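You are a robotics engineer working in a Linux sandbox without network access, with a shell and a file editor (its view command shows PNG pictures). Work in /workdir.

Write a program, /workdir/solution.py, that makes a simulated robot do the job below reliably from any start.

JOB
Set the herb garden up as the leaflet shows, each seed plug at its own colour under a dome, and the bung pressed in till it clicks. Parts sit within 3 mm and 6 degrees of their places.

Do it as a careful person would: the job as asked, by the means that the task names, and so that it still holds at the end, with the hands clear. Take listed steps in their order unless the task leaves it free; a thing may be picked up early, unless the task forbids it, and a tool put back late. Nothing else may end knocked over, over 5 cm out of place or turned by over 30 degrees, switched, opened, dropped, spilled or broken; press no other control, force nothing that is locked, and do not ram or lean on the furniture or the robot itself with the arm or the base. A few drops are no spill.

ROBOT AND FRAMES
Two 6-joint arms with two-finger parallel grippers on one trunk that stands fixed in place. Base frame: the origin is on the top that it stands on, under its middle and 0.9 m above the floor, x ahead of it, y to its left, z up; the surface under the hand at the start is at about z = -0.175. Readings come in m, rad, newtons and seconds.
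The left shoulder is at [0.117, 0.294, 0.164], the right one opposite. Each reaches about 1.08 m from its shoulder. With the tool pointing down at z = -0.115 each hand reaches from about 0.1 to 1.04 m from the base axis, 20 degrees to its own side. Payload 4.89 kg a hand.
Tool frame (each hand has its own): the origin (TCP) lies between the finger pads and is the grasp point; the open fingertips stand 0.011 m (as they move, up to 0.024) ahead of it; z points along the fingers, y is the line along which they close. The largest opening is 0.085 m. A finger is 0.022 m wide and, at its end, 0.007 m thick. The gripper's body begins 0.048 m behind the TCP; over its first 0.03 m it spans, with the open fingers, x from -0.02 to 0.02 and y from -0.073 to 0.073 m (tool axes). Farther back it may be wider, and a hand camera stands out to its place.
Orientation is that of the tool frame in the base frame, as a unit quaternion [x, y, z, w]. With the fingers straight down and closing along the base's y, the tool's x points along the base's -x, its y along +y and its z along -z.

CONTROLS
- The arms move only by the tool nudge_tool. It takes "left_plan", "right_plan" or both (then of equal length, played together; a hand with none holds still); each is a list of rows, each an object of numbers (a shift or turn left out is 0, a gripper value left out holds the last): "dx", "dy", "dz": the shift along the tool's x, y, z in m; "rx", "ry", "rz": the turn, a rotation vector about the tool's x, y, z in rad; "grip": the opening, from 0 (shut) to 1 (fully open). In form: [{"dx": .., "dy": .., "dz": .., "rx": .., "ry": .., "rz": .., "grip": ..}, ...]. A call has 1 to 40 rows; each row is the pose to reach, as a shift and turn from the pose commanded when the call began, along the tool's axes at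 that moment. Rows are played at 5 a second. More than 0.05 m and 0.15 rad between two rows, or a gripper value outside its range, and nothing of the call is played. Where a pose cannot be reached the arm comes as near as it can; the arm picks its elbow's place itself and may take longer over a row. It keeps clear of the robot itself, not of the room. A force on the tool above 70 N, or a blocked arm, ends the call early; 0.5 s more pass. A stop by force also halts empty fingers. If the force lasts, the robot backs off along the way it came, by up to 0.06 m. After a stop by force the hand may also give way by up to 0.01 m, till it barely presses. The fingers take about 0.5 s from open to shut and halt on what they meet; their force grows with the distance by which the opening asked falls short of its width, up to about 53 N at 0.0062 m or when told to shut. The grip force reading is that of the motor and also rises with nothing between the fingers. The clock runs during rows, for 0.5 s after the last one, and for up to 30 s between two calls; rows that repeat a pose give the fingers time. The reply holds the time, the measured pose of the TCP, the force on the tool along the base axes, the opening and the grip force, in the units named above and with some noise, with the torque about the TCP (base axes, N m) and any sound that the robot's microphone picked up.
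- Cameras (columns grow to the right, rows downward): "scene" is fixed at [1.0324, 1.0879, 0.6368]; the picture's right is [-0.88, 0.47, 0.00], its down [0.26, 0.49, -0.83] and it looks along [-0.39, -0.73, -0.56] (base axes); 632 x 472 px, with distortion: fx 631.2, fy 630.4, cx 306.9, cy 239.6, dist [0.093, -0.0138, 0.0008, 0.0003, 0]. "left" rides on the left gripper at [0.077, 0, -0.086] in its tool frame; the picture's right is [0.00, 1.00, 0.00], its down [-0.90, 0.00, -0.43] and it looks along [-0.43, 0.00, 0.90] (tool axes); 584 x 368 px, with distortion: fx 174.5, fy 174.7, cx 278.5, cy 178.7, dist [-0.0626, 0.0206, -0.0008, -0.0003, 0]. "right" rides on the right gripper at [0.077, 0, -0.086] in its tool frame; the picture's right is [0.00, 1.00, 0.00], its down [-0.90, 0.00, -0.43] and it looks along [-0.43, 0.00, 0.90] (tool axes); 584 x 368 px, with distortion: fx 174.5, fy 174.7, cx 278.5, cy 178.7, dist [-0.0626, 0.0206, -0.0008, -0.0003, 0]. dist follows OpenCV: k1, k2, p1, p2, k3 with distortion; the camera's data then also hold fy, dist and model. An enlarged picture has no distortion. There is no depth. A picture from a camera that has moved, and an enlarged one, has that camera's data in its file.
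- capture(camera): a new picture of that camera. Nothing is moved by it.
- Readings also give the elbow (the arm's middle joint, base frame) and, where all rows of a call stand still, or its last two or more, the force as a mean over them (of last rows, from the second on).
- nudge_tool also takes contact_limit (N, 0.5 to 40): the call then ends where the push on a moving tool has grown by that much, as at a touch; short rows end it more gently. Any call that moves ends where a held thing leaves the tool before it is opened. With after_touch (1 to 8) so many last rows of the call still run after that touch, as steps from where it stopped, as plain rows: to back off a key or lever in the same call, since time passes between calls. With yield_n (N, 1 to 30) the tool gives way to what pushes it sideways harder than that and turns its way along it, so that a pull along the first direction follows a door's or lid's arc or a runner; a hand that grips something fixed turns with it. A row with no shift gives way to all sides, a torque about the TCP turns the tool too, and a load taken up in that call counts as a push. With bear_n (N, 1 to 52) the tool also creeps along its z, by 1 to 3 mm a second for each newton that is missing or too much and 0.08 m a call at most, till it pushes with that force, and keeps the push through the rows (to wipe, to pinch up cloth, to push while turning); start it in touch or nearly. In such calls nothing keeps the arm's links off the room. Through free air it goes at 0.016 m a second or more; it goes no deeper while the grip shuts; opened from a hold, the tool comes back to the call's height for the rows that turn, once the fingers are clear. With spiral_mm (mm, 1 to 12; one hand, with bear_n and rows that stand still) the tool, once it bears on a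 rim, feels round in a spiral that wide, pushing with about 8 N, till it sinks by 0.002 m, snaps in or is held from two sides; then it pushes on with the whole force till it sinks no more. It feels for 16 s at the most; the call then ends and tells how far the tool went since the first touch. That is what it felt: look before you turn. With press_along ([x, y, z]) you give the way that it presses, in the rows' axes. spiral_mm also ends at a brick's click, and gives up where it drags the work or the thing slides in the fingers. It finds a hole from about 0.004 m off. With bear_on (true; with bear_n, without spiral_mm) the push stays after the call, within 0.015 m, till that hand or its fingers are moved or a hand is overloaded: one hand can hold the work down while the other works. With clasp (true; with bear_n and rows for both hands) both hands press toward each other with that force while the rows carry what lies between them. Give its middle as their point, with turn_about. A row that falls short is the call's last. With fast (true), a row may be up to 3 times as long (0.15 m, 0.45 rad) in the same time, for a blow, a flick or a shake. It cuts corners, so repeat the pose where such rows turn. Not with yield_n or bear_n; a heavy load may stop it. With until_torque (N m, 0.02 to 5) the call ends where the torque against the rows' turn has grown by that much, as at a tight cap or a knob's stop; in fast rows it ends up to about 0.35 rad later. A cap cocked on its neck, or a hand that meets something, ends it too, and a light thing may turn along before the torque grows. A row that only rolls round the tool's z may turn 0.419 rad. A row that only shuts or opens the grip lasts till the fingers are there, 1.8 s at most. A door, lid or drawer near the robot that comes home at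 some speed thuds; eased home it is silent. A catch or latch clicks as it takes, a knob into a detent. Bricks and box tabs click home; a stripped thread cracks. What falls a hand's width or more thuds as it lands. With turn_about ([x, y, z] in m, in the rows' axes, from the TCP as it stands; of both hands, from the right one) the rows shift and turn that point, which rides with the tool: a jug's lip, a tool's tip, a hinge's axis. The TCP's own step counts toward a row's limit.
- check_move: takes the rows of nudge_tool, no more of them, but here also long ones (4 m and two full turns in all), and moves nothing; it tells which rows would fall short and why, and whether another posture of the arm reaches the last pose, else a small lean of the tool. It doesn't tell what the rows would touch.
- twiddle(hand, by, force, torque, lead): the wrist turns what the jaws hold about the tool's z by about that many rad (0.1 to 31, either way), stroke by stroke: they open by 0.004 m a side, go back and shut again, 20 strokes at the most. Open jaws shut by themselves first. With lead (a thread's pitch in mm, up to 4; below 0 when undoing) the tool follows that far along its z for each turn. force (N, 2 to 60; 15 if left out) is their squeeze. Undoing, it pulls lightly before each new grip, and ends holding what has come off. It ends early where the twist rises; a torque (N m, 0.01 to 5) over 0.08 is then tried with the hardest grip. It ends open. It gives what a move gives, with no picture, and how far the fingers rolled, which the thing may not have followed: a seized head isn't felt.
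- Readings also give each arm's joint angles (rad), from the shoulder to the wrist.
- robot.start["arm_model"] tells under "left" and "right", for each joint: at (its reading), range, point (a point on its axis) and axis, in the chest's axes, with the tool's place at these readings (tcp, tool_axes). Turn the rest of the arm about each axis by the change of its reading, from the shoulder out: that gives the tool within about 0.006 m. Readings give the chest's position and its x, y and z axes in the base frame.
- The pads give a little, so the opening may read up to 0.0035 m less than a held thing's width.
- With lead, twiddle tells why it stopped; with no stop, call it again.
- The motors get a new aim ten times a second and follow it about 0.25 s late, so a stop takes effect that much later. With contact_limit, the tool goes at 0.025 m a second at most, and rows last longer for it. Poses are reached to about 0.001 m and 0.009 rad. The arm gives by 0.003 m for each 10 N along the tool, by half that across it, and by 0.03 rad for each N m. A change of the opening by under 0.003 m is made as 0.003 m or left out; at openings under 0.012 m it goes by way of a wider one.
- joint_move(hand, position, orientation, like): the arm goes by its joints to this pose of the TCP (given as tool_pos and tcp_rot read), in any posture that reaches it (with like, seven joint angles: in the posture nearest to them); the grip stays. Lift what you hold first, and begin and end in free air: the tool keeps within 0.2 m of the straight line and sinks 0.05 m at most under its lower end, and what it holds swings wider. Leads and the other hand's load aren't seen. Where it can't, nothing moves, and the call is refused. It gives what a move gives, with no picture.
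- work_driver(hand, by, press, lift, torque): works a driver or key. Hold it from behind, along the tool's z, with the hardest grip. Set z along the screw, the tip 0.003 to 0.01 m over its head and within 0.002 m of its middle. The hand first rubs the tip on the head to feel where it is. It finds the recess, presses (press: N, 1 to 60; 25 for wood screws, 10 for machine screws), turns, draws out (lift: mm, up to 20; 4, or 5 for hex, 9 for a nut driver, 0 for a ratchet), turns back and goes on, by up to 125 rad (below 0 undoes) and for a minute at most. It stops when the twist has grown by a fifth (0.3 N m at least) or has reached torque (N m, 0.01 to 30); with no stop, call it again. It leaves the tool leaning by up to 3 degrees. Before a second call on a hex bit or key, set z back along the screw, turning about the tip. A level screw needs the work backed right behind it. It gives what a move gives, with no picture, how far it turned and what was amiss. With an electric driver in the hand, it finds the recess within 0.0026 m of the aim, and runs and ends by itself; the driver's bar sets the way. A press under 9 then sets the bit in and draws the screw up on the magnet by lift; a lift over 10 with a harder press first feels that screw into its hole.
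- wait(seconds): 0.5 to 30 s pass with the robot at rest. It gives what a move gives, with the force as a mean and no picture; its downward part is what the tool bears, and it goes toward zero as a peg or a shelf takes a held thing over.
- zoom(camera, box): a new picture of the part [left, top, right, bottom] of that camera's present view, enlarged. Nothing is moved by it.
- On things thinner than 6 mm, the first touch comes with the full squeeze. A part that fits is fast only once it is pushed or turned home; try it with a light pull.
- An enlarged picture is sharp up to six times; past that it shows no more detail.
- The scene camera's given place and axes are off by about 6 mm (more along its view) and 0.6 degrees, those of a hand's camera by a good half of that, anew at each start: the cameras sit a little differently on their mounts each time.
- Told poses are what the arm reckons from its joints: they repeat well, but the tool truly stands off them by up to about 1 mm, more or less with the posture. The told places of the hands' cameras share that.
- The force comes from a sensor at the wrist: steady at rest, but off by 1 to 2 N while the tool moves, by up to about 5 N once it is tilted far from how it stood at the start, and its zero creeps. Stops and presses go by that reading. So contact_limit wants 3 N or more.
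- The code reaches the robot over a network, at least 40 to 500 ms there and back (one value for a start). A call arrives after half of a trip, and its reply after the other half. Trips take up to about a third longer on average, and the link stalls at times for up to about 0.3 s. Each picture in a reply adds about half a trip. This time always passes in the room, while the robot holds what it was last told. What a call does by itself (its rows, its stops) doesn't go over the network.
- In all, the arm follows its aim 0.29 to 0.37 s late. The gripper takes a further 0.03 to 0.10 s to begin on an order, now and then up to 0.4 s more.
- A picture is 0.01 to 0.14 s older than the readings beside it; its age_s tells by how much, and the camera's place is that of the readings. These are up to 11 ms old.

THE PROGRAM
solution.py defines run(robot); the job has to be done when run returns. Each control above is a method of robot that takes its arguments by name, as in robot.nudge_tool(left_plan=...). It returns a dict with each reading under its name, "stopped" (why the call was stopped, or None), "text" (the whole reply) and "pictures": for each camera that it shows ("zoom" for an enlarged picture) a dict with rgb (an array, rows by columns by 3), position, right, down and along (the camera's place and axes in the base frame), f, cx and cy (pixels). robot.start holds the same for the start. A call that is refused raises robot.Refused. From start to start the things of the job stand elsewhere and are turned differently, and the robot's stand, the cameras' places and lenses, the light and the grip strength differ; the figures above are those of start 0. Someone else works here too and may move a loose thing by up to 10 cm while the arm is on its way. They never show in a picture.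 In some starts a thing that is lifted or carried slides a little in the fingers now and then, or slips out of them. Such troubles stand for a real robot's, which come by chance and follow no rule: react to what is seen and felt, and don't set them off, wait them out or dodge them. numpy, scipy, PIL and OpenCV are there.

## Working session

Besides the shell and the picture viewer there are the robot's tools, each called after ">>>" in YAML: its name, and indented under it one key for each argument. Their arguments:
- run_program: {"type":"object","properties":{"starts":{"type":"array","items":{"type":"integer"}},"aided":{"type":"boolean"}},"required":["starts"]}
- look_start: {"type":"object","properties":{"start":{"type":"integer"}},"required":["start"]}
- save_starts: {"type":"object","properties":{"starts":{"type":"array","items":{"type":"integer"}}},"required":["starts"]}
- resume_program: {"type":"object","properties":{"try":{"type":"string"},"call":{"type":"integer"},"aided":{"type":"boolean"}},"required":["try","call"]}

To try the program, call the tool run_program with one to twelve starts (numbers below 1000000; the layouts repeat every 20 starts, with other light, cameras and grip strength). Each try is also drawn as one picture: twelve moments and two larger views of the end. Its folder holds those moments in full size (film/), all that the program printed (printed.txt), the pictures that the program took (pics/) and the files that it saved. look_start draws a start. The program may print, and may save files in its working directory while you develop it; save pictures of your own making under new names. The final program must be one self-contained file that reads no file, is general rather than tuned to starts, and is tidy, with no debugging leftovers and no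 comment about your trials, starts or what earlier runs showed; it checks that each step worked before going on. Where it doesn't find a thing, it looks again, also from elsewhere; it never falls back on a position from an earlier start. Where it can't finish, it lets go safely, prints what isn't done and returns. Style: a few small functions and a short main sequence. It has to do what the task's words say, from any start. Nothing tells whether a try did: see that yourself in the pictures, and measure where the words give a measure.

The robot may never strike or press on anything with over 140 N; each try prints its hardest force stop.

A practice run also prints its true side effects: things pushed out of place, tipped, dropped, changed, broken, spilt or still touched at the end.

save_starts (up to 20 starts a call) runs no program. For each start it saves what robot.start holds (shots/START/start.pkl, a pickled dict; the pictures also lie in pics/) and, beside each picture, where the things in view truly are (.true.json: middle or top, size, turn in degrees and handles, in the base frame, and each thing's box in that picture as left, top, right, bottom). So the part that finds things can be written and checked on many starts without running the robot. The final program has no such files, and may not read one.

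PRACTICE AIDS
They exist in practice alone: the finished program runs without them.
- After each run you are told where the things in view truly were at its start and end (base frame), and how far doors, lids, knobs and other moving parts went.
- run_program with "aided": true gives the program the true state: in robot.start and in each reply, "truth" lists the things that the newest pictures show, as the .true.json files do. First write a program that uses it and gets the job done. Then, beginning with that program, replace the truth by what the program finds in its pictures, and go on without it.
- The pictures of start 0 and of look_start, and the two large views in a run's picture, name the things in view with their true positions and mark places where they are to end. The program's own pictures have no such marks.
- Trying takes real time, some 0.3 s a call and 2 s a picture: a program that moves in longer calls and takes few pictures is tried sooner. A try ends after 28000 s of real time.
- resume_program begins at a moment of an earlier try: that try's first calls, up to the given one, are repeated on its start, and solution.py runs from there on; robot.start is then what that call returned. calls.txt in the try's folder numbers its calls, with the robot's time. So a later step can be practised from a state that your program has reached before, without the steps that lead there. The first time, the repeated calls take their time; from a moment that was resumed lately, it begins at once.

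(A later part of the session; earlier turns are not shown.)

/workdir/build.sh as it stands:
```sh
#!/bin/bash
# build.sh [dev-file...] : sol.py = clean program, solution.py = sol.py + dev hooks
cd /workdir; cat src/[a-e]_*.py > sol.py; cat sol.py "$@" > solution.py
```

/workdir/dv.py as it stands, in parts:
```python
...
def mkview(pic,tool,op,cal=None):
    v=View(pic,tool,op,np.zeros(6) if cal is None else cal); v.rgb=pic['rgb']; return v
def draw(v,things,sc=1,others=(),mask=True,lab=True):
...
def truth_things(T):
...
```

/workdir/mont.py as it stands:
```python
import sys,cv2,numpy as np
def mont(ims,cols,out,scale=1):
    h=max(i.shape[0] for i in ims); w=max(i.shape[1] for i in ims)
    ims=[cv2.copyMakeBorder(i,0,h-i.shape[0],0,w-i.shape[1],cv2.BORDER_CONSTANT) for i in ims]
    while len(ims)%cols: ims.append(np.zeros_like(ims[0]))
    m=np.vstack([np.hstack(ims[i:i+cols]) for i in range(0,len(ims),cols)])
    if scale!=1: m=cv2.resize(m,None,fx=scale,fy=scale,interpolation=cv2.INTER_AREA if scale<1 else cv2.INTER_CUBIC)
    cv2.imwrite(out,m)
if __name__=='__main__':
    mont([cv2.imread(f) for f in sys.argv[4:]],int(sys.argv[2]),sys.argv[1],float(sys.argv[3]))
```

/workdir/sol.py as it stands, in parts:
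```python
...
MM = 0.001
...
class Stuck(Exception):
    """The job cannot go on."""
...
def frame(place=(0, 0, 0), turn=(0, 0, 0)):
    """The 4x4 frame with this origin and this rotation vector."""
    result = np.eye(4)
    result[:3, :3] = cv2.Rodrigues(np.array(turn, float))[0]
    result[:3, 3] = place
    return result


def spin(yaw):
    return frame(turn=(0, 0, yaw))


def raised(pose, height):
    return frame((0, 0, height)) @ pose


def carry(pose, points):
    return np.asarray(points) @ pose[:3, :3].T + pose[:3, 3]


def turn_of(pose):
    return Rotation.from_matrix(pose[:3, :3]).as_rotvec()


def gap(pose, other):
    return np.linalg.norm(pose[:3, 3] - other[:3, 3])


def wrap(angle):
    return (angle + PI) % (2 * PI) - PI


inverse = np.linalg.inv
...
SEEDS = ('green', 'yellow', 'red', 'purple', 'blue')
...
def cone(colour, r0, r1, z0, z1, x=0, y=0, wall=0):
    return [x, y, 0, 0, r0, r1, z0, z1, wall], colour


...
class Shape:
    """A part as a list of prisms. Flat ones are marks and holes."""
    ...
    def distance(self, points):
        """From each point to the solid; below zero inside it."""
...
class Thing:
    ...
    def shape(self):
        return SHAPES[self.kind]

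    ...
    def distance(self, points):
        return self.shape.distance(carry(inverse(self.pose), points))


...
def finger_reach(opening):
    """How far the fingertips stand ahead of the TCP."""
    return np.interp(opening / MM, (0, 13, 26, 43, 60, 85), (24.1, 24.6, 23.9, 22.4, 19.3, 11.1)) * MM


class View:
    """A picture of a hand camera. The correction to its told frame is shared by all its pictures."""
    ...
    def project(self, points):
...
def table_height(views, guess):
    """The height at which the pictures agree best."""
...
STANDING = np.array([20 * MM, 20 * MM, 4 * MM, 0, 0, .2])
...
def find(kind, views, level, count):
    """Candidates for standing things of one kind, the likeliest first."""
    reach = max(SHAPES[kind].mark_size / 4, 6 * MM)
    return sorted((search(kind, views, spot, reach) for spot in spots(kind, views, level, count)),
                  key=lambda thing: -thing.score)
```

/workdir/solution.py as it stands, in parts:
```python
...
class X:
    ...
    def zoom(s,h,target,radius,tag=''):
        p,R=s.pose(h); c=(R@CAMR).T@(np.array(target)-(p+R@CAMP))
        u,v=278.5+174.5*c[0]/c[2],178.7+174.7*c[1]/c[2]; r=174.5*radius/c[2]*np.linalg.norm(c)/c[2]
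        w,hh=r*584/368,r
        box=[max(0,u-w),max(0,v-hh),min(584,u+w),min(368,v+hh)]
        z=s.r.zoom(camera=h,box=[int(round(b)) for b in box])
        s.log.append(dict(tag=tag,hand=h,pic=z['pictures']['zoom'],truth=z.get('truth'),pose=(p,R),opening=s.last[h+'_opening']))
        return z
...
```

```bash
cd /workdir/src && cat > c_arm.py <<'EOF'

# ---------------------------------------------------------------- arms

DOWN = np.diag([-1., 1, -1, 1])
UP = np.array([0., 0, 1])


def pointing(place, yaw, lean=0):
    """A tool frame that points down, leant about the line along which the fingers close."""
    return frame(place, (0, 0, yaw)) @ frame(turn=(0, lean, 0)) @ DOWN


def heading(pose):
    return np.arctan2(-pose[0, 1], pose[1, 1])


def between(start, end, step, angle=.13):
    """Poses along the straight way from start (left out) to end."""
    change = inverse(start) @ end
    turn = turn_of(change)
    count = int(max(np.linalg.norm(change[:3, 3]) / step, np.linalg.norm(turn) / angle)) + 1
    return [start @ frame(change[:3, 3] * k / count, turn * k / count) for k in range(1, count + 1)]


def gripper_balls(opening):
    """Balls (x, y, z, radius) that cover the gripper and its camera, in the tool frame."""
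    half, tip = opening / MM / 2, finger_reach(opening) / MM
    finger = [(half, tip), (half + 7, tip), (half + 13, tip - 7), (half + 13, tip - 18), (half + 13, tip - 29),
              (half + 13, tip - 40), (half + 22, tip - 43), (half + 31, tip - 47)]
    balls = [(x, side * y, z, 0) for x in (-11, 0, 11) for side in (-1, 1) for y, z in finger]
    balls += [(0, side * y, z, 20) for side in (-1, 1) for y, z in ((half + 14, tip - 62), (50, -70), (50, -92))]
    balls += [(0, 0, -70, 22), (0, 0, -115, 42), (-40, 0, -110, 28), (55, 0, -108, 30), (82, 0, -104, 32)]
    return np.array(balls) * MM


class Arm:
    """One arm. Both share the dictionary of newest readings."""

    def __init__(self, robot, name, readings):
        self.robot, self.name, self.readings = robot, name, readings
        self.side = 1 if name == 'left' else -1
        self.base = np.add(robot.start['chest position'], robot.start['arm_model'][name]['point'][0])
        self.correction = np.zeros(6)
        self.lens = View(robot.start['pictures'][name], self.pose, self.opening, np.zeros(6))
        self.mount = inverse(self.pose) @ self.lens.told
        self.rest = self.pose
        self.held = self.hold = None    # the thing in the fingers and its frame in the tool's

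    @property
    def pose(self):
        result = frame(self.readings[self.name + '_tool_pos'])
        result[:3, :3] = Rotation.from_quat(self.readings[self.name + '_tcp_rot']).as_matrix()
        return result

    @property
    def opening(self):
        return self.readings[self.name + '_opening']

    def balls(self, tool, opening):
        """Balls that cover the arm with the tool at this pose, and the wrist's roll; None out of reach."""
        wrist = tool[:3, 3] - .242 * tool[:3, 2]
        span = wrist - self.base
        if np.hypot(*span[:2]) < .25:
            return None
        swing = np.arctan2(span[1], span[0]) + self.side * np.arcsin(.1333 / np.hypot(*span[:2]))
        out = np.array([np.cos(swing), np.sin(swing), 0])
        inward = self.side * np.cross(out, UP)
        link = self.side * np.cross(inward, tool[:3, 2])
        link /= np.linalg.norm(link)
        knuckle = wrist - .1 * link
        reach = complex((knuckle - self.base) @ out, knuckle[2] - self.base[2])
        roll = np.arctan2(link @ tool[:3, 1], -link @ tool[:3, 0])
        if not .2 < abs(reach) < .8 or abs(roll) > 2.9:
            return None
        rise = np.angle(reach) + np.arccos((abs(reach) ** 2 + .425 ** 2 - .392 ** 2) / (2 * .425 * abs(reach)))
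        elbow = self.base + .425 * (np.cos(rise) * out + np.sin(rise) * UP)
        limbs = [(self.base + .11 * inward, self.base + .17 * inward, .08), (elbow, knuckle - .127 * inward, .06),
                 (self.base + .138 * inward, elbow + .138 * inward, .075), (knuckle - .15 * inward, knuckle, .06),
                 (knuckle + .015 * inward, wrist, .06), (wrist, tool[:3, 3] - .14 * tool[:3, 2], .06)]
        hand = gripper_balls(opening)
        return np.vstack([np.c_[carry(tool, hand[:, :3]), hand[:, 3]]]
                         + [np.c_[np.linspace(a, b, 6), np.full(6, r)] for a, b, r in limbs]), roll

    def sweep(self, start, end):
        """Poses along an arc round the arm's base, with the wrist rolling within its range."""
        def polar(pose):
            place = complex(*(pose[:2, 3] - self.base[:2]))
            swing = np.angle(place) + self.side * np.arcsin(min(.1333 / abs(place), 1))
            return np.r_[np.angle(place), abs(place), pose[2, 3], swing + wrap(heading(pose) - swing),
                         turn_of(spin(-heading(pose)) @ pose @ DOWN)]
        a, b = polar(start), polar(end)
        change = abs(b - a)
        count = int(max((change[0] * max(a[1], b[1]) + change[1] + change[2]) / .04, change[3:].sum() / .135)) + 1
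        return [frame((self.base[0] + r * np.cos(az), self.base[1] + r * np.sin(az), z), (0, 0, yaw))
                @ frame(turn=tilt) @ DOWN for az, r, z, yaw, *tilt in np.linspace(a, b, count + 1)[1:]]

    def nudge(self, rows, **options):
        reply = self.robot.nudge_tool(**{self.name + '_plan': rows}, **options)
        self.readings.update(reply)
        return reply

    def follow(self, poses, opening=None, **options):
        """Plays the poses and tells whether it got through them."""
        size = 40 if options else 21
        for first in range(0, len(poses), size):
            changes = [inverse(self.pose) @ pose for pose in poses[first:first + size]]
            rows = [dict(zip(('dx', 'dy', 'dz', 'rx', 'ry', 'rz'), np.r_[c[:3, 3], turn_of(c)].tolist())) for c in changes]
            if opening is not None:
                rows[0]['grip'] = float(np.clip(opening / .0852, 0, 1))
            if self.nudge(rows, **options)['stopped']:
                return False
        return True

    def move(self, goal, opening=None):
        return self.follow(between(self.pose, goal, .03) + [goal] * 2, opening)

    def feel(self, goal, force, step=2 * MM):
        """Goes slowly to the goal and tells whether it met something on the way."""
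        return not self.follow(between(self.pose, goal, step), contact_limit=force)

    def grip(self, opening):
        self.nudge([{'grip': float(np.clip(opening / .0852, 0, 1))}] * 2)

    def look(self, points=None):
        """A picture of the hand's camera, enlarged round the points if any are given."""
        if points is None:
            picture = self.robot.capture(camera=self.name)['pictures'][self.name]
        else:
            self.lens.told = self.pose @ self.mount
            size, pixels = self.lens.size, np.clip(self.lens.project(points), 0, self.lens.size)
            half = size * np.clip(((np.ptp(pixels, axis=0) + 12) / size).max(), 1 / 6, 1) / 2
            middle = np.clip((pixels.min(0) + pixels.max(0)) / 2, half, size - half)
            box = np.rint(np.r_[middle - half, middle + half]).astype(int).tolist()
            picture = self.robot.zoom(camera=self.name, box=box)['pictures']['zoom']
        return View(picture, self.pose, self.opening, self.correction)

    def viewpoint(self, target, distance, yaw, lean=0):
        """The tool pose from which the camera sees the target clear of the fingers."""
        tool = pointing((0, 0, 0), yaw, lean)
        return frame(target - carry(tool @ self.mount, distance * np.array([0, -.34, .94]))) @ tool

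EOF
cat > d_job.py <<'EOF'

# ---------------------------------------------------------------- the job

SMALL = ('pump', 'cup', 'dome', 'bung', *SEEDS)
BODY = Shape(cone('any', 85, 85, 0, 900), *[cone('any', 85, 85, 0, 230, 60, y) for y in (-420, 420)], mark=('any', 0, 0))

# where the fingertips go on the part (x, y, z), and its width there
GRASPS = {'pump': (0, 0, 20, 32), 'deck': (0, -28.5, 9, 12), 'cup': (0, 0, 33.5, 35), 'dome': (0, 0, 5, 44),
          'bung': (0, 0, 10, 22), 'post': (0, 0, 100, 16), 'lamp': (0, 0, 5, 30),
          **{seed: (0, 0, 42, 17.2) for seed in SEEDS}}


@dataclass(eq=False)
class Place:
    """Where a part belongs: the offset from its host, and how deep it goes in."""
    kind: str
    host: 'Place'
    offset: tuple
    depth: float
    thing: Thing = None

    def pose(self):
        return self.host.thing.pose @ frame(np.array(self.offset) * MM)


class Bench:
    """The robot and what it knows of the table."""

    def __init__(self, robot):
        readings = dict(robot.start)
        self.arms = [Arm(robot, name, readings) for name in ('left', 'right')]
        self.loose, self.built, self.scenery = [], [], []
        self.level = None

    # ---- getting about

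    def cost(self, arm, tool, opening, ignore=None, margin=7 * MM):
        """Zero for an easy pose with the margin clear all round; over 1 where something would be touched."""
        posture = arm.balls(tool, opening)
        if posture is None:
            return 9
        balls, roll = posture
        other = self.arms[arm.side > 0]
        parked = other.balls(other.rest, .085)[0][48:]
        room = [(thing.distance(balls[:, :3]) - balls[:, 3]).min()
                for thing in self.loose + self.built + self.scenery if thing is not ignore]
        room += [(np.linalg.norm(balls[48:, None, :3] - parked[:, :3], axis=2) - balls[48:, 3:] - parked[:, 3]).min(),
                 (BODY.distance(balls[:59, :3]) - balls[:59, 3]).min() - 2 * margin,
                 (balls[:, 2] - balls[:, 3]).min() - self.level + margin / 2]
        return max(1 - min(room) / margin, 0) + .02 * abs(roll) + .1 * max(abs(roll) - 2.4, 0)

    def travel(self, arm, goal, opening=None):
        """Up, across above everything on the way, and down to the goal."""
        start = arm.pose
        load = carry(arm.hold, arm.held.shape.rims[::5, :3]) if arm.held else np.zeros((0, 3))
        load = np.vstack([load, gripper_balls(arm.opening)[:48:4, :3]])

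        def route(height):
            ends = [raised(pose, max(height - pose[2, 3], 0)) for pose in (start, goal)]
            return [ends[0]] + arm.sweep(*ends)

        def is_clear(poses):
            points = np.vstack([carry(pose, load) for pose in poses])
            return (points[:, 2].min() > self.level + .075
                    and all(thing.distance(points).min() > .025 for thing in self.loose + self.built)
                    and max(self.cost(arm, pose, arm.opening, margin=.015) for pose in poses[1:]) < .6)

        heights = np.arange(min(start[2, 3], goal[2, 3]), self.level + .42, .02)
        poses = route(next((h for h in heights if is_clear(route(h))), self.level + .36))
        if not arm.follow(between(start, poses[0], .03) + poses + poses[-1:]
                          + between(poses[-1], goal, .03) + [goal] * 2, opening):
            return False
        return gap(arm.pose, goal) < 6 * MM

    def use(self, arm):
        """Sends the other arm to its rest."""
        other = self.arms[arm.side > 0]
        if gap(other.pose, other.rest) > .02:
            self.travel(other, other.rest)
        return arm

    # ---- first look

    def survey(self):
        """Finds the table, the leaflet and the tank, trues both cameras and notes the loose parts."""
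        views = []
        for arm in self.arms:
            top = raised(arm.pose, .1)
            for yaw in (0, -1.4, 1.4):
                arm.move(top @ spin(yaw))
                views.append(arm.look())
        self.level = table_height(views, self.arms[0].rest[2, 3] - .32)
        self.scenery = [thing for thing in find('leaflet', views, self.level, 3)[:1] if thing.score > .15]
        tank = find('tank', views, self.level, 2)[0]
        self.built = [tank]
        for arm in self.arms:
            rests = [spin_about(arm, swing, self.level + .36) for swing in np.arange(1, -.5, -.15)]
            arm.rest = min(rests, key=lambda pose: round(self.cost(arm, pose, .085, margin=.02), 1))
        for arm in self.arms:
            self.true_camera(self.use(arm), tank)
        self.level = tank.pose[2, 3]
        for thing in self.scenery:
            fit(thing, views, (12, 8, 4), STANDING + (0, 0, 0, .05, 0, 0))
        for kind in GRASPS:
            self.note(find(kind, views, self.level + 3 * MM, {'cup': 8, 'dome': 10, 'post': 12}.get(kind, 2)), .25)
        return tank

    def true_camera(self, arm, tank):
        """Fits the camera's mounting to pictures of the tank from several sides."""
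        views, middle = [], carry(tank.pose, (0, .01, .05))
        for yaw, lean in ((-1.9, .3), (-.6, -.3), (.6, .3), (1.9, -.3)):
            poses = [arm.viewpoint(middle, .32, yaw * turn, lean * tilt) for turn in (1, .7) for tilt in (1, -1, 0)]
            pose = next((pose for pose in poses if self.cost(arm, pose, .085, margin=.015) < .5), None)
            if pose is not None and self.travel(arm, pose):
                views.append(arm.look(tank.points()))
        if len(views) < 2:
            raise Stuck('the tank cannot be looked at')
        fit(tank, views, (12, 8, 5, 3, 2, 1.5, 1), STANDING + (0, 0, .01, 0, 0, 0), camera=arm.correction)

    def note(self, found, least):
        """Enters good finds among the loose things, in the stead of what was noted at their places."""
        for thing in sorted(found, key=lambda thing: thing.score):
            centre = thing.points().mean(0)
            if thing.score > least and all(other.distance(centre) > 8 * MM for other in self.built + self.scenery):
                rivals = [other for other in self.loose if np.hypot(*(other.points().mean(0) - centre)[:2]) < .022]
                if all(other.kind == thing.kind or other.score < thing.score for other in rivals):
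                    self.loose = [other for other in self.loose if other not in rivals] + [thing]


def spin_about(arm, swing, height):
    """A resting pose in front of the arm's base, swung outward."""
    return frame(arm.base * (1, 1, 0), (0, 0, arm.side * swing)) @ pointing((.44, 0, height), 0)

EOF
cat > e_main.py <<'EOF'

def run(robot):
    bench = Bench(robot)
    bench.survey()
    return bench
EOF
cd /workdir && cat > dev.py <<'EOF'

# ================================================================ dev hooks
import pickle as _pk, time as _tm
LOG = dict(views=[], fits=[], notes=[])
def _f(p):
    z = p[:3, 2]
    return '(%.1f %.1f %.1f) yaw %.1f tilt %.1f' % (*(p[:3, 3] * 1000), np.degrees(np.arctan2(p[1, 0], p[0, 0])), np.degrees(np.arccos(min(abs(z[2]), 1))))
_look = Arm.look
def _look2(self, points=None):
    v = _look(self, points); v.id = len(LOG['views'])
    LOG['views'].append(dict(hand=self.name, tool=self.pose, opening=self.opening, cal=self.correction.copy(), told=v.told, truth=LOG.get('truth'), t=self.readings['t'],
                             pic={k: x for k, x in LOG['pic'].items() if k != 'rgb'}, png=cv2.imencode('.png', LOG['pic']['rgb'])[1]))
    return v
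Arm.look = _look2
_fit = fit
def fit(thing, views, widths, *a, **k):
    first = thing.pose.copy(); r = _fit(thing, views, widths, *a, **k)
    import sys
    who = sys._getframe(1).f_code.co_name
    LOG['fits'].append(dict(who=who, kind=thing.kind, views=[v.id for v in views], first=first, pose=thing.pose.copy(), score=thing.score, others=[(o.kind, o.pose.copy()) for o in k.get('others', ())]))
    if who != 'search' or (thing.score > .15 and thing.kind in ('tank', 'leaflet', 'deck', 'lamp')):
        d = inverse(first) @ thing.pose
        print('  fit', who, thing.kind, [v.id for v in views], _f(thing.pose), 'score %.2f' % thing.score, 'moved', ((thing.pose - first)[:3, 3] * 1000).round(1), np.degrees(turn_of(d)).round(1),
              ('cal', (k['camera'] * 1000).round(1)) if k.get('camera') is not None else '')
    return r
class _Spy:
    def __init__(s, r): s.r = r; s.start = r.start; s.Refused = r.Refused; s.n = 0
    def __getattr__(s, name):
        def call(**k):
            rep = getattr(s.r, name)(**k); s.n += 1
            if rep.get('pictures'): LOG['pic'] = list(rep['pictures'].values())[0]; LOG['truth'] = rep.get('truth')
            extra = {a: b for a, b in rep.items() if not a.startswith(('left_', 'right_', 'chest')) and a not in ('t', 'text', 'stopped', 'pictures', 'truth') and 'joints allow' not in a}
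            h = 'left' if 'left_plan' in k else 'right'
            if name == 'nudge_tool' and (rep['stopped'] or extra or len(k) > 1 or len(k[h + '_plan'][0]) < 3):
                print('  #%d t%.0f' % (s.n, rep['t']), h, {a: b for a, b in k.items() if 'plan' not in a}, rep[h + '_tool_pos'], 'F', rep[h + '_wrist_force'], 'open', rep[h + '_opening'], rep[h + '_grip_force'], (rep['stopped'] or '')[:110], extra or '')
            LOG['notes'].append((s.n, name, rep['text']))
            return rep
        return call
_run = run
def run(robot):
    t0 = _tm.time(); c0 = _tm.process_time()
    try:
        b = _run(_Spy(robot))
        if b is not None:
            for t in b.loose: print('  loose', t.kind, _f(t.pose), round(t.score, 2))
    finally:
        LOG.pop('pic', 0); _pk.dump(LOG, open('log.pkl', 'wb')); print('real %.0f s cpu %.0f s' % (_tm.time() - t0, _tm.process_time() - c0))
EOF
./build.sh dev.py && python3 -c "import solution"
```

```text
(no output)
```

>>> run_program:
  starts: [0,11,17]
  aided: true

```text
start 0: the program ran to its end; ended at 116 s after 36 calls; force stops 0; side effects: none; picture: runs/007_start0/film.png
truly, at the start (base frame, m): herb garden tank middle [0.534, 0.047, -0.14], turned 63.0 degrees; little water pump middle [0.637, -0.155, -0.149], turned 90.0 degrees; planting deck middle [0.435, -0.255, -0.158], turned 90.0 degrees; black net cup middle [0.404, 0.259, -0.15], turned 90.0 degrees; basil seed plug middle [0.478, 0.387, -0.144], turned 90.0 degrees; clear sprouting dome middle [0.404, 0.451, -0.154], turned 90.0 degrees; black net cup middle [0.404, 0.387, -0.15], turned 90.0 degrees; chive seed plug middle [0.794, 0.311, -0.148], turned 115.0 degrees; clear sprouting dome middle [0.478,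 0.259, -0.154], turned 90.0 degrees; black net cup middle [0.478, 0.323, -0.15], turned 90.0 degrees; dill seed plug middle [0.404, 0.323, -0.144], turned 90.0 degrees; clear sprouting dome middle [0.552, 0.387, -0.154], turned 90.0 degrees; black net cup middle [0.478, 0.451, -0.15], turned 90.0 degrees; mint seed plug middle [0.602, 0.333, -0.144], turned 104.0 degrees; clear sprouting dome middle [0.626, 0.259, -0.154], turned 90.0 degrees; black net cup middle [0.552, 0.259, -0.15], turned 90.0 degrees
truly, at the end (base frame, m): herb garden tank middle [0.534, 0.047, -0.14], turned 63.0 degrees; little water pump middle [0.637, -0.155, -0.149], turned 90.0 degrees; planting deck middle [0.435, -0.255, -0.158], turned 90.0 degrees; black net cup middle [0.419, 0.272, -0.15], turned 85.0 degrees; basil seed plug middle [0.505, 0.393, -0.144], turned 85.0 degrees; clear sprouting dome middle [0.434, 0.462, -0.154], turned 85.0 degrees; black net cup middle [0.43, 0.399, -0.15], turned 85.0 degrees; chive seed plug middle [0.794, 0.311, -0.148], turned 115.0 degrees; clear sprouting dome middle [0.493, 0.266, -0.154], turned 85.0 degrees; black net cup middle [0.499, 0.329, -0.15], turned 85.0 degrees; dill seed plug middle [0.426, 0.336, -0.144], turned 85.0 degrees; clear sprouting dome middle [0.577, 0.387, -0.154], turned 85.0 degrees; black net cup middle [0.508, 0.457, -0.15], turned 86.0 degrees; mint seed plug middle [0.624, 0.328, -0.144], turned 99.0 degrees; clear sprouting dome middle [0.641, 0.253, -0.154], turned 85.0 degrees; black net cup middle [0.567, 0.259, -0.15], turned 85.0 degrees
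.4 -170.1) yaw 97.3 tilt 67.0 score 0.40 moved [-5.3  1.8  0.2] [0.  1.5 0.6] 
  fit search leaflet [1, 2] (352.6 258.4 -170.0) yaw 92.0 tilt 67.0 score 0.35 moved [ 0.8 -3.1  0.3] [ 0.  -1.7 -0.7] 
  fit search tank [5, 3, 4, 0] (549.7 39.7 -168.5) yaw 64.8 tilt 0.0 score 0.41 moved [ 0.3 -1.3  1.8] [ 0.   0.  -1.3] 
  fit true_camera tank [6, 7, 8, 9] (549.1 39.1 -174.7) yaw 63.8 tilt 0.0 score 0.73 moved [-0.6 -0.6 -6.2] [ 0.  0. -1.] ('cal', array([ 2.1, -1.1,  2.7, -0.6,  9.8,  0.5]))
  #27 t90 left {} [0.2979, 0.7894, 0.1912] F [0.5, -1.1, -0.6] open 0.0852 0.1  {'the left upper arm leant on something, up to 10 N': ''}
  fit true_camera tank [10, 11, 12, 13] (549.5 38.9 -174.6) yaw 63.8 tilt 0.0 score 0.69 moved [ 0.5 -0.2  0.1] [0. 0. 0.] ('cal', array([-0.4,  2.7, -2.6,  0.6,  6. ,  0.2]))
  fit survey leaflet [0, 1, 2, 3, 4, 5] (27.3 721.3 -170.2) yaw 96.9 tilt 67.1 score 0.26 moved [ 6.4 -2.1 -0.1] [ 0.1 -0.2 -0.6] 
  fit search deck [3, 4, 5, 0] (437.5 -212.3 -174.1) yaw -89.3 tilt 0.0 score 0.40 moved [-1.4 -2.1 -2.5] [0.  0.  0.4] 
  fit search lamp [4, 3, 5, 0] (521.2 -292.6 -173.4) yaw 90.3 tilt 0.0 score 0.29 moved [-0.4 -0.6 -1.8] [ 0.   0.  -1.5] 
  loose deck (437.5 -212.3 -174.1) yaw -89.3 tilt 0.0 0.4
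  loose cup (-108.2 515.1 -171.5) yaw 0.0 tilt 0.0 0.28
  loose cup (402.0 258.6 -172.4) yaw 0.0 tilt 0.0 0.65
  loose cup (552.8 263.4 -172.4) yaw 0.0 tilt 0.0 0.68
  loose cup (474.3 321.4 -170.3) yaw 0.0 tilt 0.0 0.68
  loose cup (404.3 386.8 -171.0) yaw 0.0 tilt 0.0 0.68
  loose cup (477.7 450.9 -172.0) yaw 0.0 tilt 0.0 0.7
  loose dome (335.6 441.1 -170.9) yaw 0.0 tilt 0.0 0.3
  loose dome (1071.5 676.2 -171.5) yaw 0.0 tilt 0.0 0.33
  loose dome (475.5 259.0 -171.6) yaw 0.0 tilt 0.0 0.48
  loose dome (623.9 259.2 -171.7) yaw 0.0 tilt 0.0 0.49
  loose dome (404.0 449.8 -171.7) yaw 0.0 tilt 0.0 0.53
  loose bung (713.4 -254.0 -175.6) yaw 0.0 tilt 0.0 0.62
  loose post (929.9 636.2 -171.6) yaw 1.1 tilt 0.0 0.26
  loose post (502.0 -270.3 -171.7) yaw 80.3 tilt 0.0 0.27
  loose post (356.1 255.8 -171.8) yaw 82.0 tilt 0.0 0.37
  loose post (575.7 -156.3 -171.4) yaw -5.4 tilt 0.0 0.42
  loose lamp (521.2 -292.6 -173.4) yaw 90.3 tilt 0.0 0.29
  loose green (478.4 386.6 -172.1) yaw 0.0 tilt 0.0 0.43
  loose yellow (400.7 318.6 -169.3) yaw 0.0 tilt 0.0 0.46
  loose red (546.4 449.4 -170.0) yaw 0.0 tilt 0.0 0.33
  loose purple (789.7 313.8 -172.8) yaw 0.0 tilt 0.0 0.31
  loose blue (603.2 333.6 -171.2) yaw 0.0 tilt 0.0 0.33
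real 190 s cpu 44 s

start 11: the program ran to its end; ended at 97 s after 35 calls; force stops 0; side effects: none; picture: runs/007_start11/film.png
truly, at the start (base frame, m): herb garden tank middle [0.253, 0.08, 0.035], turned 15.0 degrees; little water pump middle [0.206, 0.308, 0.026], turned -92.0 degrees; planting deck middle [0.412, 0.4, 0.017], turned -92.0 degrees; black net cup middle [0.446, -0.109, 0.025], turned -90.0 degrees; basil seed plug middle [0.372, -0.237, 0.031], turned -90.0 degrees; clear sprouting dome middle [0.446, -0.301, 0.021], turned -90.0 degrees; black net cup middle [0.446, -0.237, 0.025], turned -90.0 degrees; clear sprouting dome middle [0.372, -0.109, 0.021], turned -90.0 degrees; black net cup middle [0.372, -0.173, 0.025], turned -90.0 degrees; dill seed plug middle [0.446, -0.173, 0.031], turned -90.0 degrees; clear sprouting dome middle [0.298, -0.237, 0.021], turned -90.0 degrees; black net cup middle [0.372, -0.301, 0.025], turned -90.0 degrees; mint seed plug middle [0.27, -0.181, 0.031], turned -34.0 degrees; clear sprouting dome middle [0.224, -0.109, 0.021], turned -90.0 degrees; black net cup middle [0.298, -0.109, 0.025], turned -90.0 degrees; thyme seed plug middle [0.298, -0.301, 0.031], turned -90.0 degrees
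truly, at the end (base frame, m): herb garden tank middle [0.253, 0.08, 0.035], turned 15.0 degrees; little water pump middle [0.206, 0.308, 0.026], turned -92.0 degrees; planting deck middle [0.412, 0.4, 0.017], turned -92.0 degrees; black net cup middle [0.446, -0.109, 0.025], turned -90.0 degrees; basil seed plug middle [0.372, -0.237, 0.031], turned -90.0 degrees; clear sprouting dome middle [0.446, -0.301, 0.021], turned -90.0 degrees; black net cup middle [0.446, -0.237, 0.025], turned -90.0 degrees; chive seed plug middle [0.059, -0.157, 0.027], turned 56.0 degrees; clear sprouting dome middle [0.372, -0.109, 0.021], turned -90.0 degrees; black net cup middle [0.372, -0.173, 0.025], turned -90.0 degrees; dill seed plug middle [0.446, -0.173, 0.031], turned -90.0 degrees; clear sprouting dome middle [0.298, -0.237, 0.021], turned -90.0 degrees; black net cup middle [0.372, -0.301, 0.025], turned -90.0 degrees; mint seed plug middle [0.27, -0.181, 0.031], turned -34.0 degrees; clear sprouting dome middle [0.224, -0.109, 0.021], turned -90.0 degrees; black net cup middle [0.298, -0.109, 0.025], turned -90.0 degrees
  fit search leaflet [2, 0] (809.1 315.1 8.0) yaw -90.8 tilt 67.0 score 0.27 moved [-0.1 -2.1 -0.1] [ 0.  -0.2 -0.1] 
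  fit search leaflet [4, 3] (772.5 -431.9 7.6) yaw -90.4 tilt 67.0 score 0.30 moved [-0.3  0.9 -0.5] [0.  0.1 0.1] 
  fit search leaflet [3] (792.6 -850.2 8.1) yaw 99.4 tilt 67.0 score 0.35 moved [1.4 1.1 0. ] [0.  0.3 0.1] 
  fit search tank [0, 1, 2] (273.5 59.4 5.9) yaw 15.2 tilt 0.0 score 0.28 moved [-1.3  1.1 -2.2] [0.  0.  0.1] 
  fit true_camera tank [6, 7, 8, 9] (266.7 58.8 15.4) yaw 15.2 tilt 0.0 score 0.41 moved [-6.8 -0.6  9.5] [ 0.  0. -0.] ('cal', array([ -0.9,   6.6, -10.6,  -0.7,   0.4,  -2.7]))
  fit true_camera tank [10, 11, 12, 13] (258.3 63.1 1.1) yaw 14.7 tilt 0.0 score 0.70 moved [ -8.4   4.3 -14.3] [ 0.   0.  -0.5] ('cal', array([ 3.3,  3.8, -1.6, -1.1, -8.7,  3.4]))
  fit survey leaflet [0, 1, 2, 3, 4, 5] (791.5 -855.2 8.3) yaw 98.4 tilt 67.0 score 0.40 moved [-1.1 -5.   0.2] [-0.  -1.  -0.2] 
  fit search deck [2, 0, 1] (415.8 360.1 3.9) yaw 87.3 tilt 0.0 score 0.21 moved [ 2.6  2.8 -0.3] [ 0.   0.  -0.7] 
  fit search deck [0, 1] (410.8 443.1 6.8) yaw 87.9 tilt 0.0 score 0.23 moved [-4.  -5.6  2.6] [ 0.   0.  -0.6] 
  fit search lamp [3, 0, 1, 2] (285.7 12.4 3.5) yaw 116.3 tilt 0.0 score 0.21 moved [ 0.9 -0.  -0.7] [0.  0.  0.5] 
  fit search lamp [0] (325.3 434.9 8.0) yaw -92.2 tilt 0.0 score 0.39 moved [ 2.5 -0.5  3.8] [ 0.   0.  -0.3] 
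  loose cup (301.2 -117.8 3.9) yaw 0.0 tilt 0.0 0.39
  loose cup (453.1 -115.7 5.8) yaw 0.0 tilt 0.0 0.62
  loose cup (373.3 -170.4 1.5) yaw 0.0 tilt 0.0 0.62
  loose cup (447.6 -238.5 2.3) yaw 0.0 tilt 0.0 0.65
  loose cup (375.6 -300.0 4.9) yaw 0.0 tilt 0.0 0.66
  loose dome (446.6 -300.0 3.5) yaw 0.0 tilt 0.0 0.56
  loose post (-21.7 -185.5 4.0) yaw 50.6 tilt 0.0 0.27
  loose post (-244.2 364.6 3.7) yaw 65.2 tilt 0.0 0.39
  loose post (262.1 305.3 4.5) yaw 85.7 tilt 0.0 0.54
  loose lamp (325.3 434.9 8.0) yaw -92.2 tilt 0.0 0.39
  loose green (375.7 -236.0 4.0) yaw 0.0 tilt 0.0 0.41
  loose yellow (447.9 -171.0 1.9) yaw 0.0 tilt 0.0 0.45
  loose red (294.4 -328.4 5.1) yaw 0.0 tilt 0.0 0.3
  loose red (302.2 -298.5 4.7) yaw 0.0 tilt 0.0 0.34
  loose blue (274.5 -178.7 3.9) yaw 0.0 tilt 0.0 0.3
real 134 s cpu 33 s

start 17: the program ran to its end; ended at 114 s after 37 calls; force stops 0; side effects: none; picture: runs/007_start17/film.png
truly, at the start (base frame, m): herb garden tank middle [0.571, 0.154, -0.14], turned -72.0 degrees; little water pump middle [0.637, -0.044, -0.149], turned 90.0 degrees; planting deck middle [0.435, -0.146, -0.158], turned 90.0 degrees; black net cup middle [0.404, 0.359, -0.15], turned 90.0 degrees; basil seed plug middle [0.478, 0.487, -0.144], turned 90.0 degrees; clear sprouting dome middle [0.404, 0.551, -0.154], turned 90.0 degrees; black net cup middle [0.404, 0.487, -0.15], turned 90.0 degrees; chive seed plug middle [0.717, 0.468, -0.148], turned -153.0 degrees; clear sprouting dome middle [0.478, 0.359, -0.154], turned 90.0 degrees; black net cup middle [0.478, 0.423, -0.15], turned 90.0 degrees; dill seed plug middle [0.404, 0.423, -0.144], turned 90.0 degrees; clear sprouting dome middle [0.552, 0.487, -0.154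], turned 90.0 degrees; black net cup middle [0.478, 0.551, -0.15], turned 90.0 degrees; mint seed plug middle [0.56, 0.411, -0.144], turned -93.0 degrees; clear sprouting dome middle [0.626, 0.359, -0.154], turned 90.0 degrees; black net cup middle [0.552, 0.359, -0.15], turned 90.0 degrees
truly, at the end (base frame, m): herb garden tank middle [0.571, 0.154, -0.14], turned -72.0 degrees; little water pump middle [0.637, -0.044, -0.149], turned 90.0 degrees; planting deck middle [0.435, -0.146, -0.158], turned 90.0 degrees; black net cup middle [0.428, 0.369, -0.15], turned 88.0 degrees; basil seed plug middle [0.508, 0.494, -0.144], turned 88.0 degrees; clear sprouting dome middle [0.434, 0.56, -0.154], turned 88.0 degrees; black net cup middle [0.432, 0.496, -0.15], turned 88.0 degrees; chive seed plug middle [0.717, 0.468, -0.148], turned -153.0 degrees; clear sprouting dome middle [0.502, 0.366, -0.154], turned 87.0 degrees; black net cup middle [0.505, 0.43, -0.15], turned 88.0 degrees; dill seed plug middle [0.432, 0.433, -0.144], turned 88.0 degrees; clear sprouting dome middle [0.58, 0.491, -0.154], turned 88.0 degrees; black net cup middle [0.508, 0.558, -0.15], turned 88.0 degrees; mint seed plug middle [0.587, 0.415, -0.144], turned -95.0 degrees; clear sprouting dome middle [0.649, 0.36, -0.154], turned 87.0 degrees; black net cup middle [0.576, 0.363, -0.15], turned 87.0 degrees
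  fit search leaflet [1] (33.9 748.2 -165.6) yaw 153.9 tilt 67.0 score 0.41 moved [-0.6  2.1  0. ] [ 0.  -0.8 -0.3] 
  fit search leaflet [4, 5] (47.3 -53.6 -165.7) yaw -85.4 tilt 67.0 score 0.25 moved [ 1.4  2.9 -0.1] [0.  1.5 0.6] 
  fit search leaflet [0, 2, 1] (100.7 453.5 -166.1) yaw -89.2 tilt 67.0 score 0.24 moved [ 0.1  5.6 -0.5] [ 0.  -0.4 -0.2] 
  fit search tank [5, 3, 4, 2] (556.3 141.1 -165.4) yaw -73.1 tilt 0.0 score 0.34 moved [-1.4 -0.7  0.2] [ 0.   0.  -0.1] 
  fit true_camera tank [6, 7, 8, 9] (555.6 145.0 -168.9) yaw -72.1 tilt 0.0 score 0.44 moved [-0.7  3.9 -3.5] [0.  0.  1.1] ('cal', array([ 0.9,  1.8,  1.5, -5. , -1.5,  0.3]))
  #27 t89 left {} [0.2977, 0.7893, 0.1942] F [0.1, 0.1, 0.3] open 0.085 0.0  {'the left upper arm leant on something, up to 11 N': ''}
  fit true_camera tank [10, 11, 12, 13] (553.6 148.9 -174.1) yaw -72.0 tilt 0.0 score 0.66 moved [-2.   3.9 -5.2] [0.  0.  0.1] ('cal', array([ -2.9,  -0.5, -10.2,  11.5,  -1.5,  -1. ]))
  fit survey leaflet [0, 1, 2, 3, 4, 5] (37.1 747.0 -165.3) yaw 153.9 tilt 67.6 score 0.22 moved [ 3.2 -1.3  0.2] [ 0.6  0.2 -0.2] 
  fit search lamp [4, 3, 5, 0] (518.2 -181.8 -171.9) yaw 90.3 tilt 0.0 score 0.28 moved [ 2.3  3.6 -0.9] [ 0.   0.  -2.8] 
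  loose pump (411.8 -519.8 -171.0) yaw 0.0 tilt 0.0 0.26
  loose pump (635.1 -45.6 -174.7) yaw 0.0 tilt 0.0 0.56
  loose cup (-305.7 436.1 -171.3) yaw 0.0 tilt 0.0 0.27
  loose cup (-336.4 437.3 -171.1) yaw 0.0 tilt 0.0 0.28
  loose cup (552.7 354.3 -170.4) yaw 0.0 tilt 0.0 0.67
  loose cup (477.5 551.3 -170.7) yaw 0.0 tilt 0.0 0.71
  loose cup (474.4 421.9 -170.2) yaw 0.0 tilt 0.0 0.72
  loose cup (401.5 359.8 -171.7) yaw 0.0 tilt 0.0 0.73
  loose cup (401.5 486.4 -170.7) yaw 0.0 tilt 0.0 0.74
  loose dome (327.9 544.4 -169.8) yaw 0.0 tilt 0.0 0.26
  loose dome (625.8 355.1 -168.6) yaw 0.0 tilt 0.0 0.52
  loose dome (401.9 550.8 -170.7) yaw 0.0 tilt 0.0 0.6
  loose dome (474.8 354.2 -168.8) yaw 0.0 tilt 0.0 0.62
  loose bung (732.5 -262.7 -175.4) yaw 0.0 tilt 0.0 0.54
  loose post (-335.1 651.6 -170.8) yaw 68.8 tilt 0.0 0.28
  loose post (146.9 847.6 -171.0) yaw 3.1 tilt 0.0 0.34
  loose post (399.6 -419.3 -171.0) yaw 86.7 tilt 0.0 0.41
  loose post (573.3 -45.5 -169.8) yaw 89.1 tilt 0.0 0.48
  loose lamp (518.2 -181.8 -171.9) yaw 90.3 tilt 0.0 0.28
  loose green (474.5 484.5 -169.2) yaw 0.0 tilt 0.0 0.34
  loose yellow (402.9 420.5 -168.7) yaw 0.0 tilt 0.0 0.61
  loose red (548.1 549.3 -169.6) yaw 0.0 tilt 0.0 0.39
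real 178 s cpu 35 s
```

```bash
cd /workdir && cat >> dv.py <<'EOF'
import glob
class Log:
    def __init__(s,run):
        s.dir=glob.glob(f'/workdir/runs/{run}*')[0]; s.L=pickle.load(open(s.dir+'/log.pkl','rb')); s.V=s.L['views']; s.fits=s.L['fits']
        s.cal={h:np.zeros(6) for h in('left','right')}
        for v in s.V: s.cal[v['hand']]=v['cal']
    def view(s,i,cal='last'):
        d=s.V[i]; pic=dict(d['pic'],rgb=cv2.imdecode(d['png'],1))
        c=s.cal[d['hand']].copy() if isinstance(cal,str) else (np.zeros(6) if cal is None else cal)
        v=mkview(pic,d['tool'],d['opening'],c); v.id=i; v.hand=d['hand']; v.tool=d['tool']; v.truth=truth_things(d['truth'] or []) if d.get('truth') else []; return v
EOF
cat > t2.py <<'EOF'
from dv import *
ims=[]
for r in ('007_start0','007_start11'):
    L=Log(r); ims+=[draw(L.view(i),[]) for i in range(6)]
mont(ims,3,'v/a.png',0.9)
EOF
python3 t2.py
```

```text
(no output)
```

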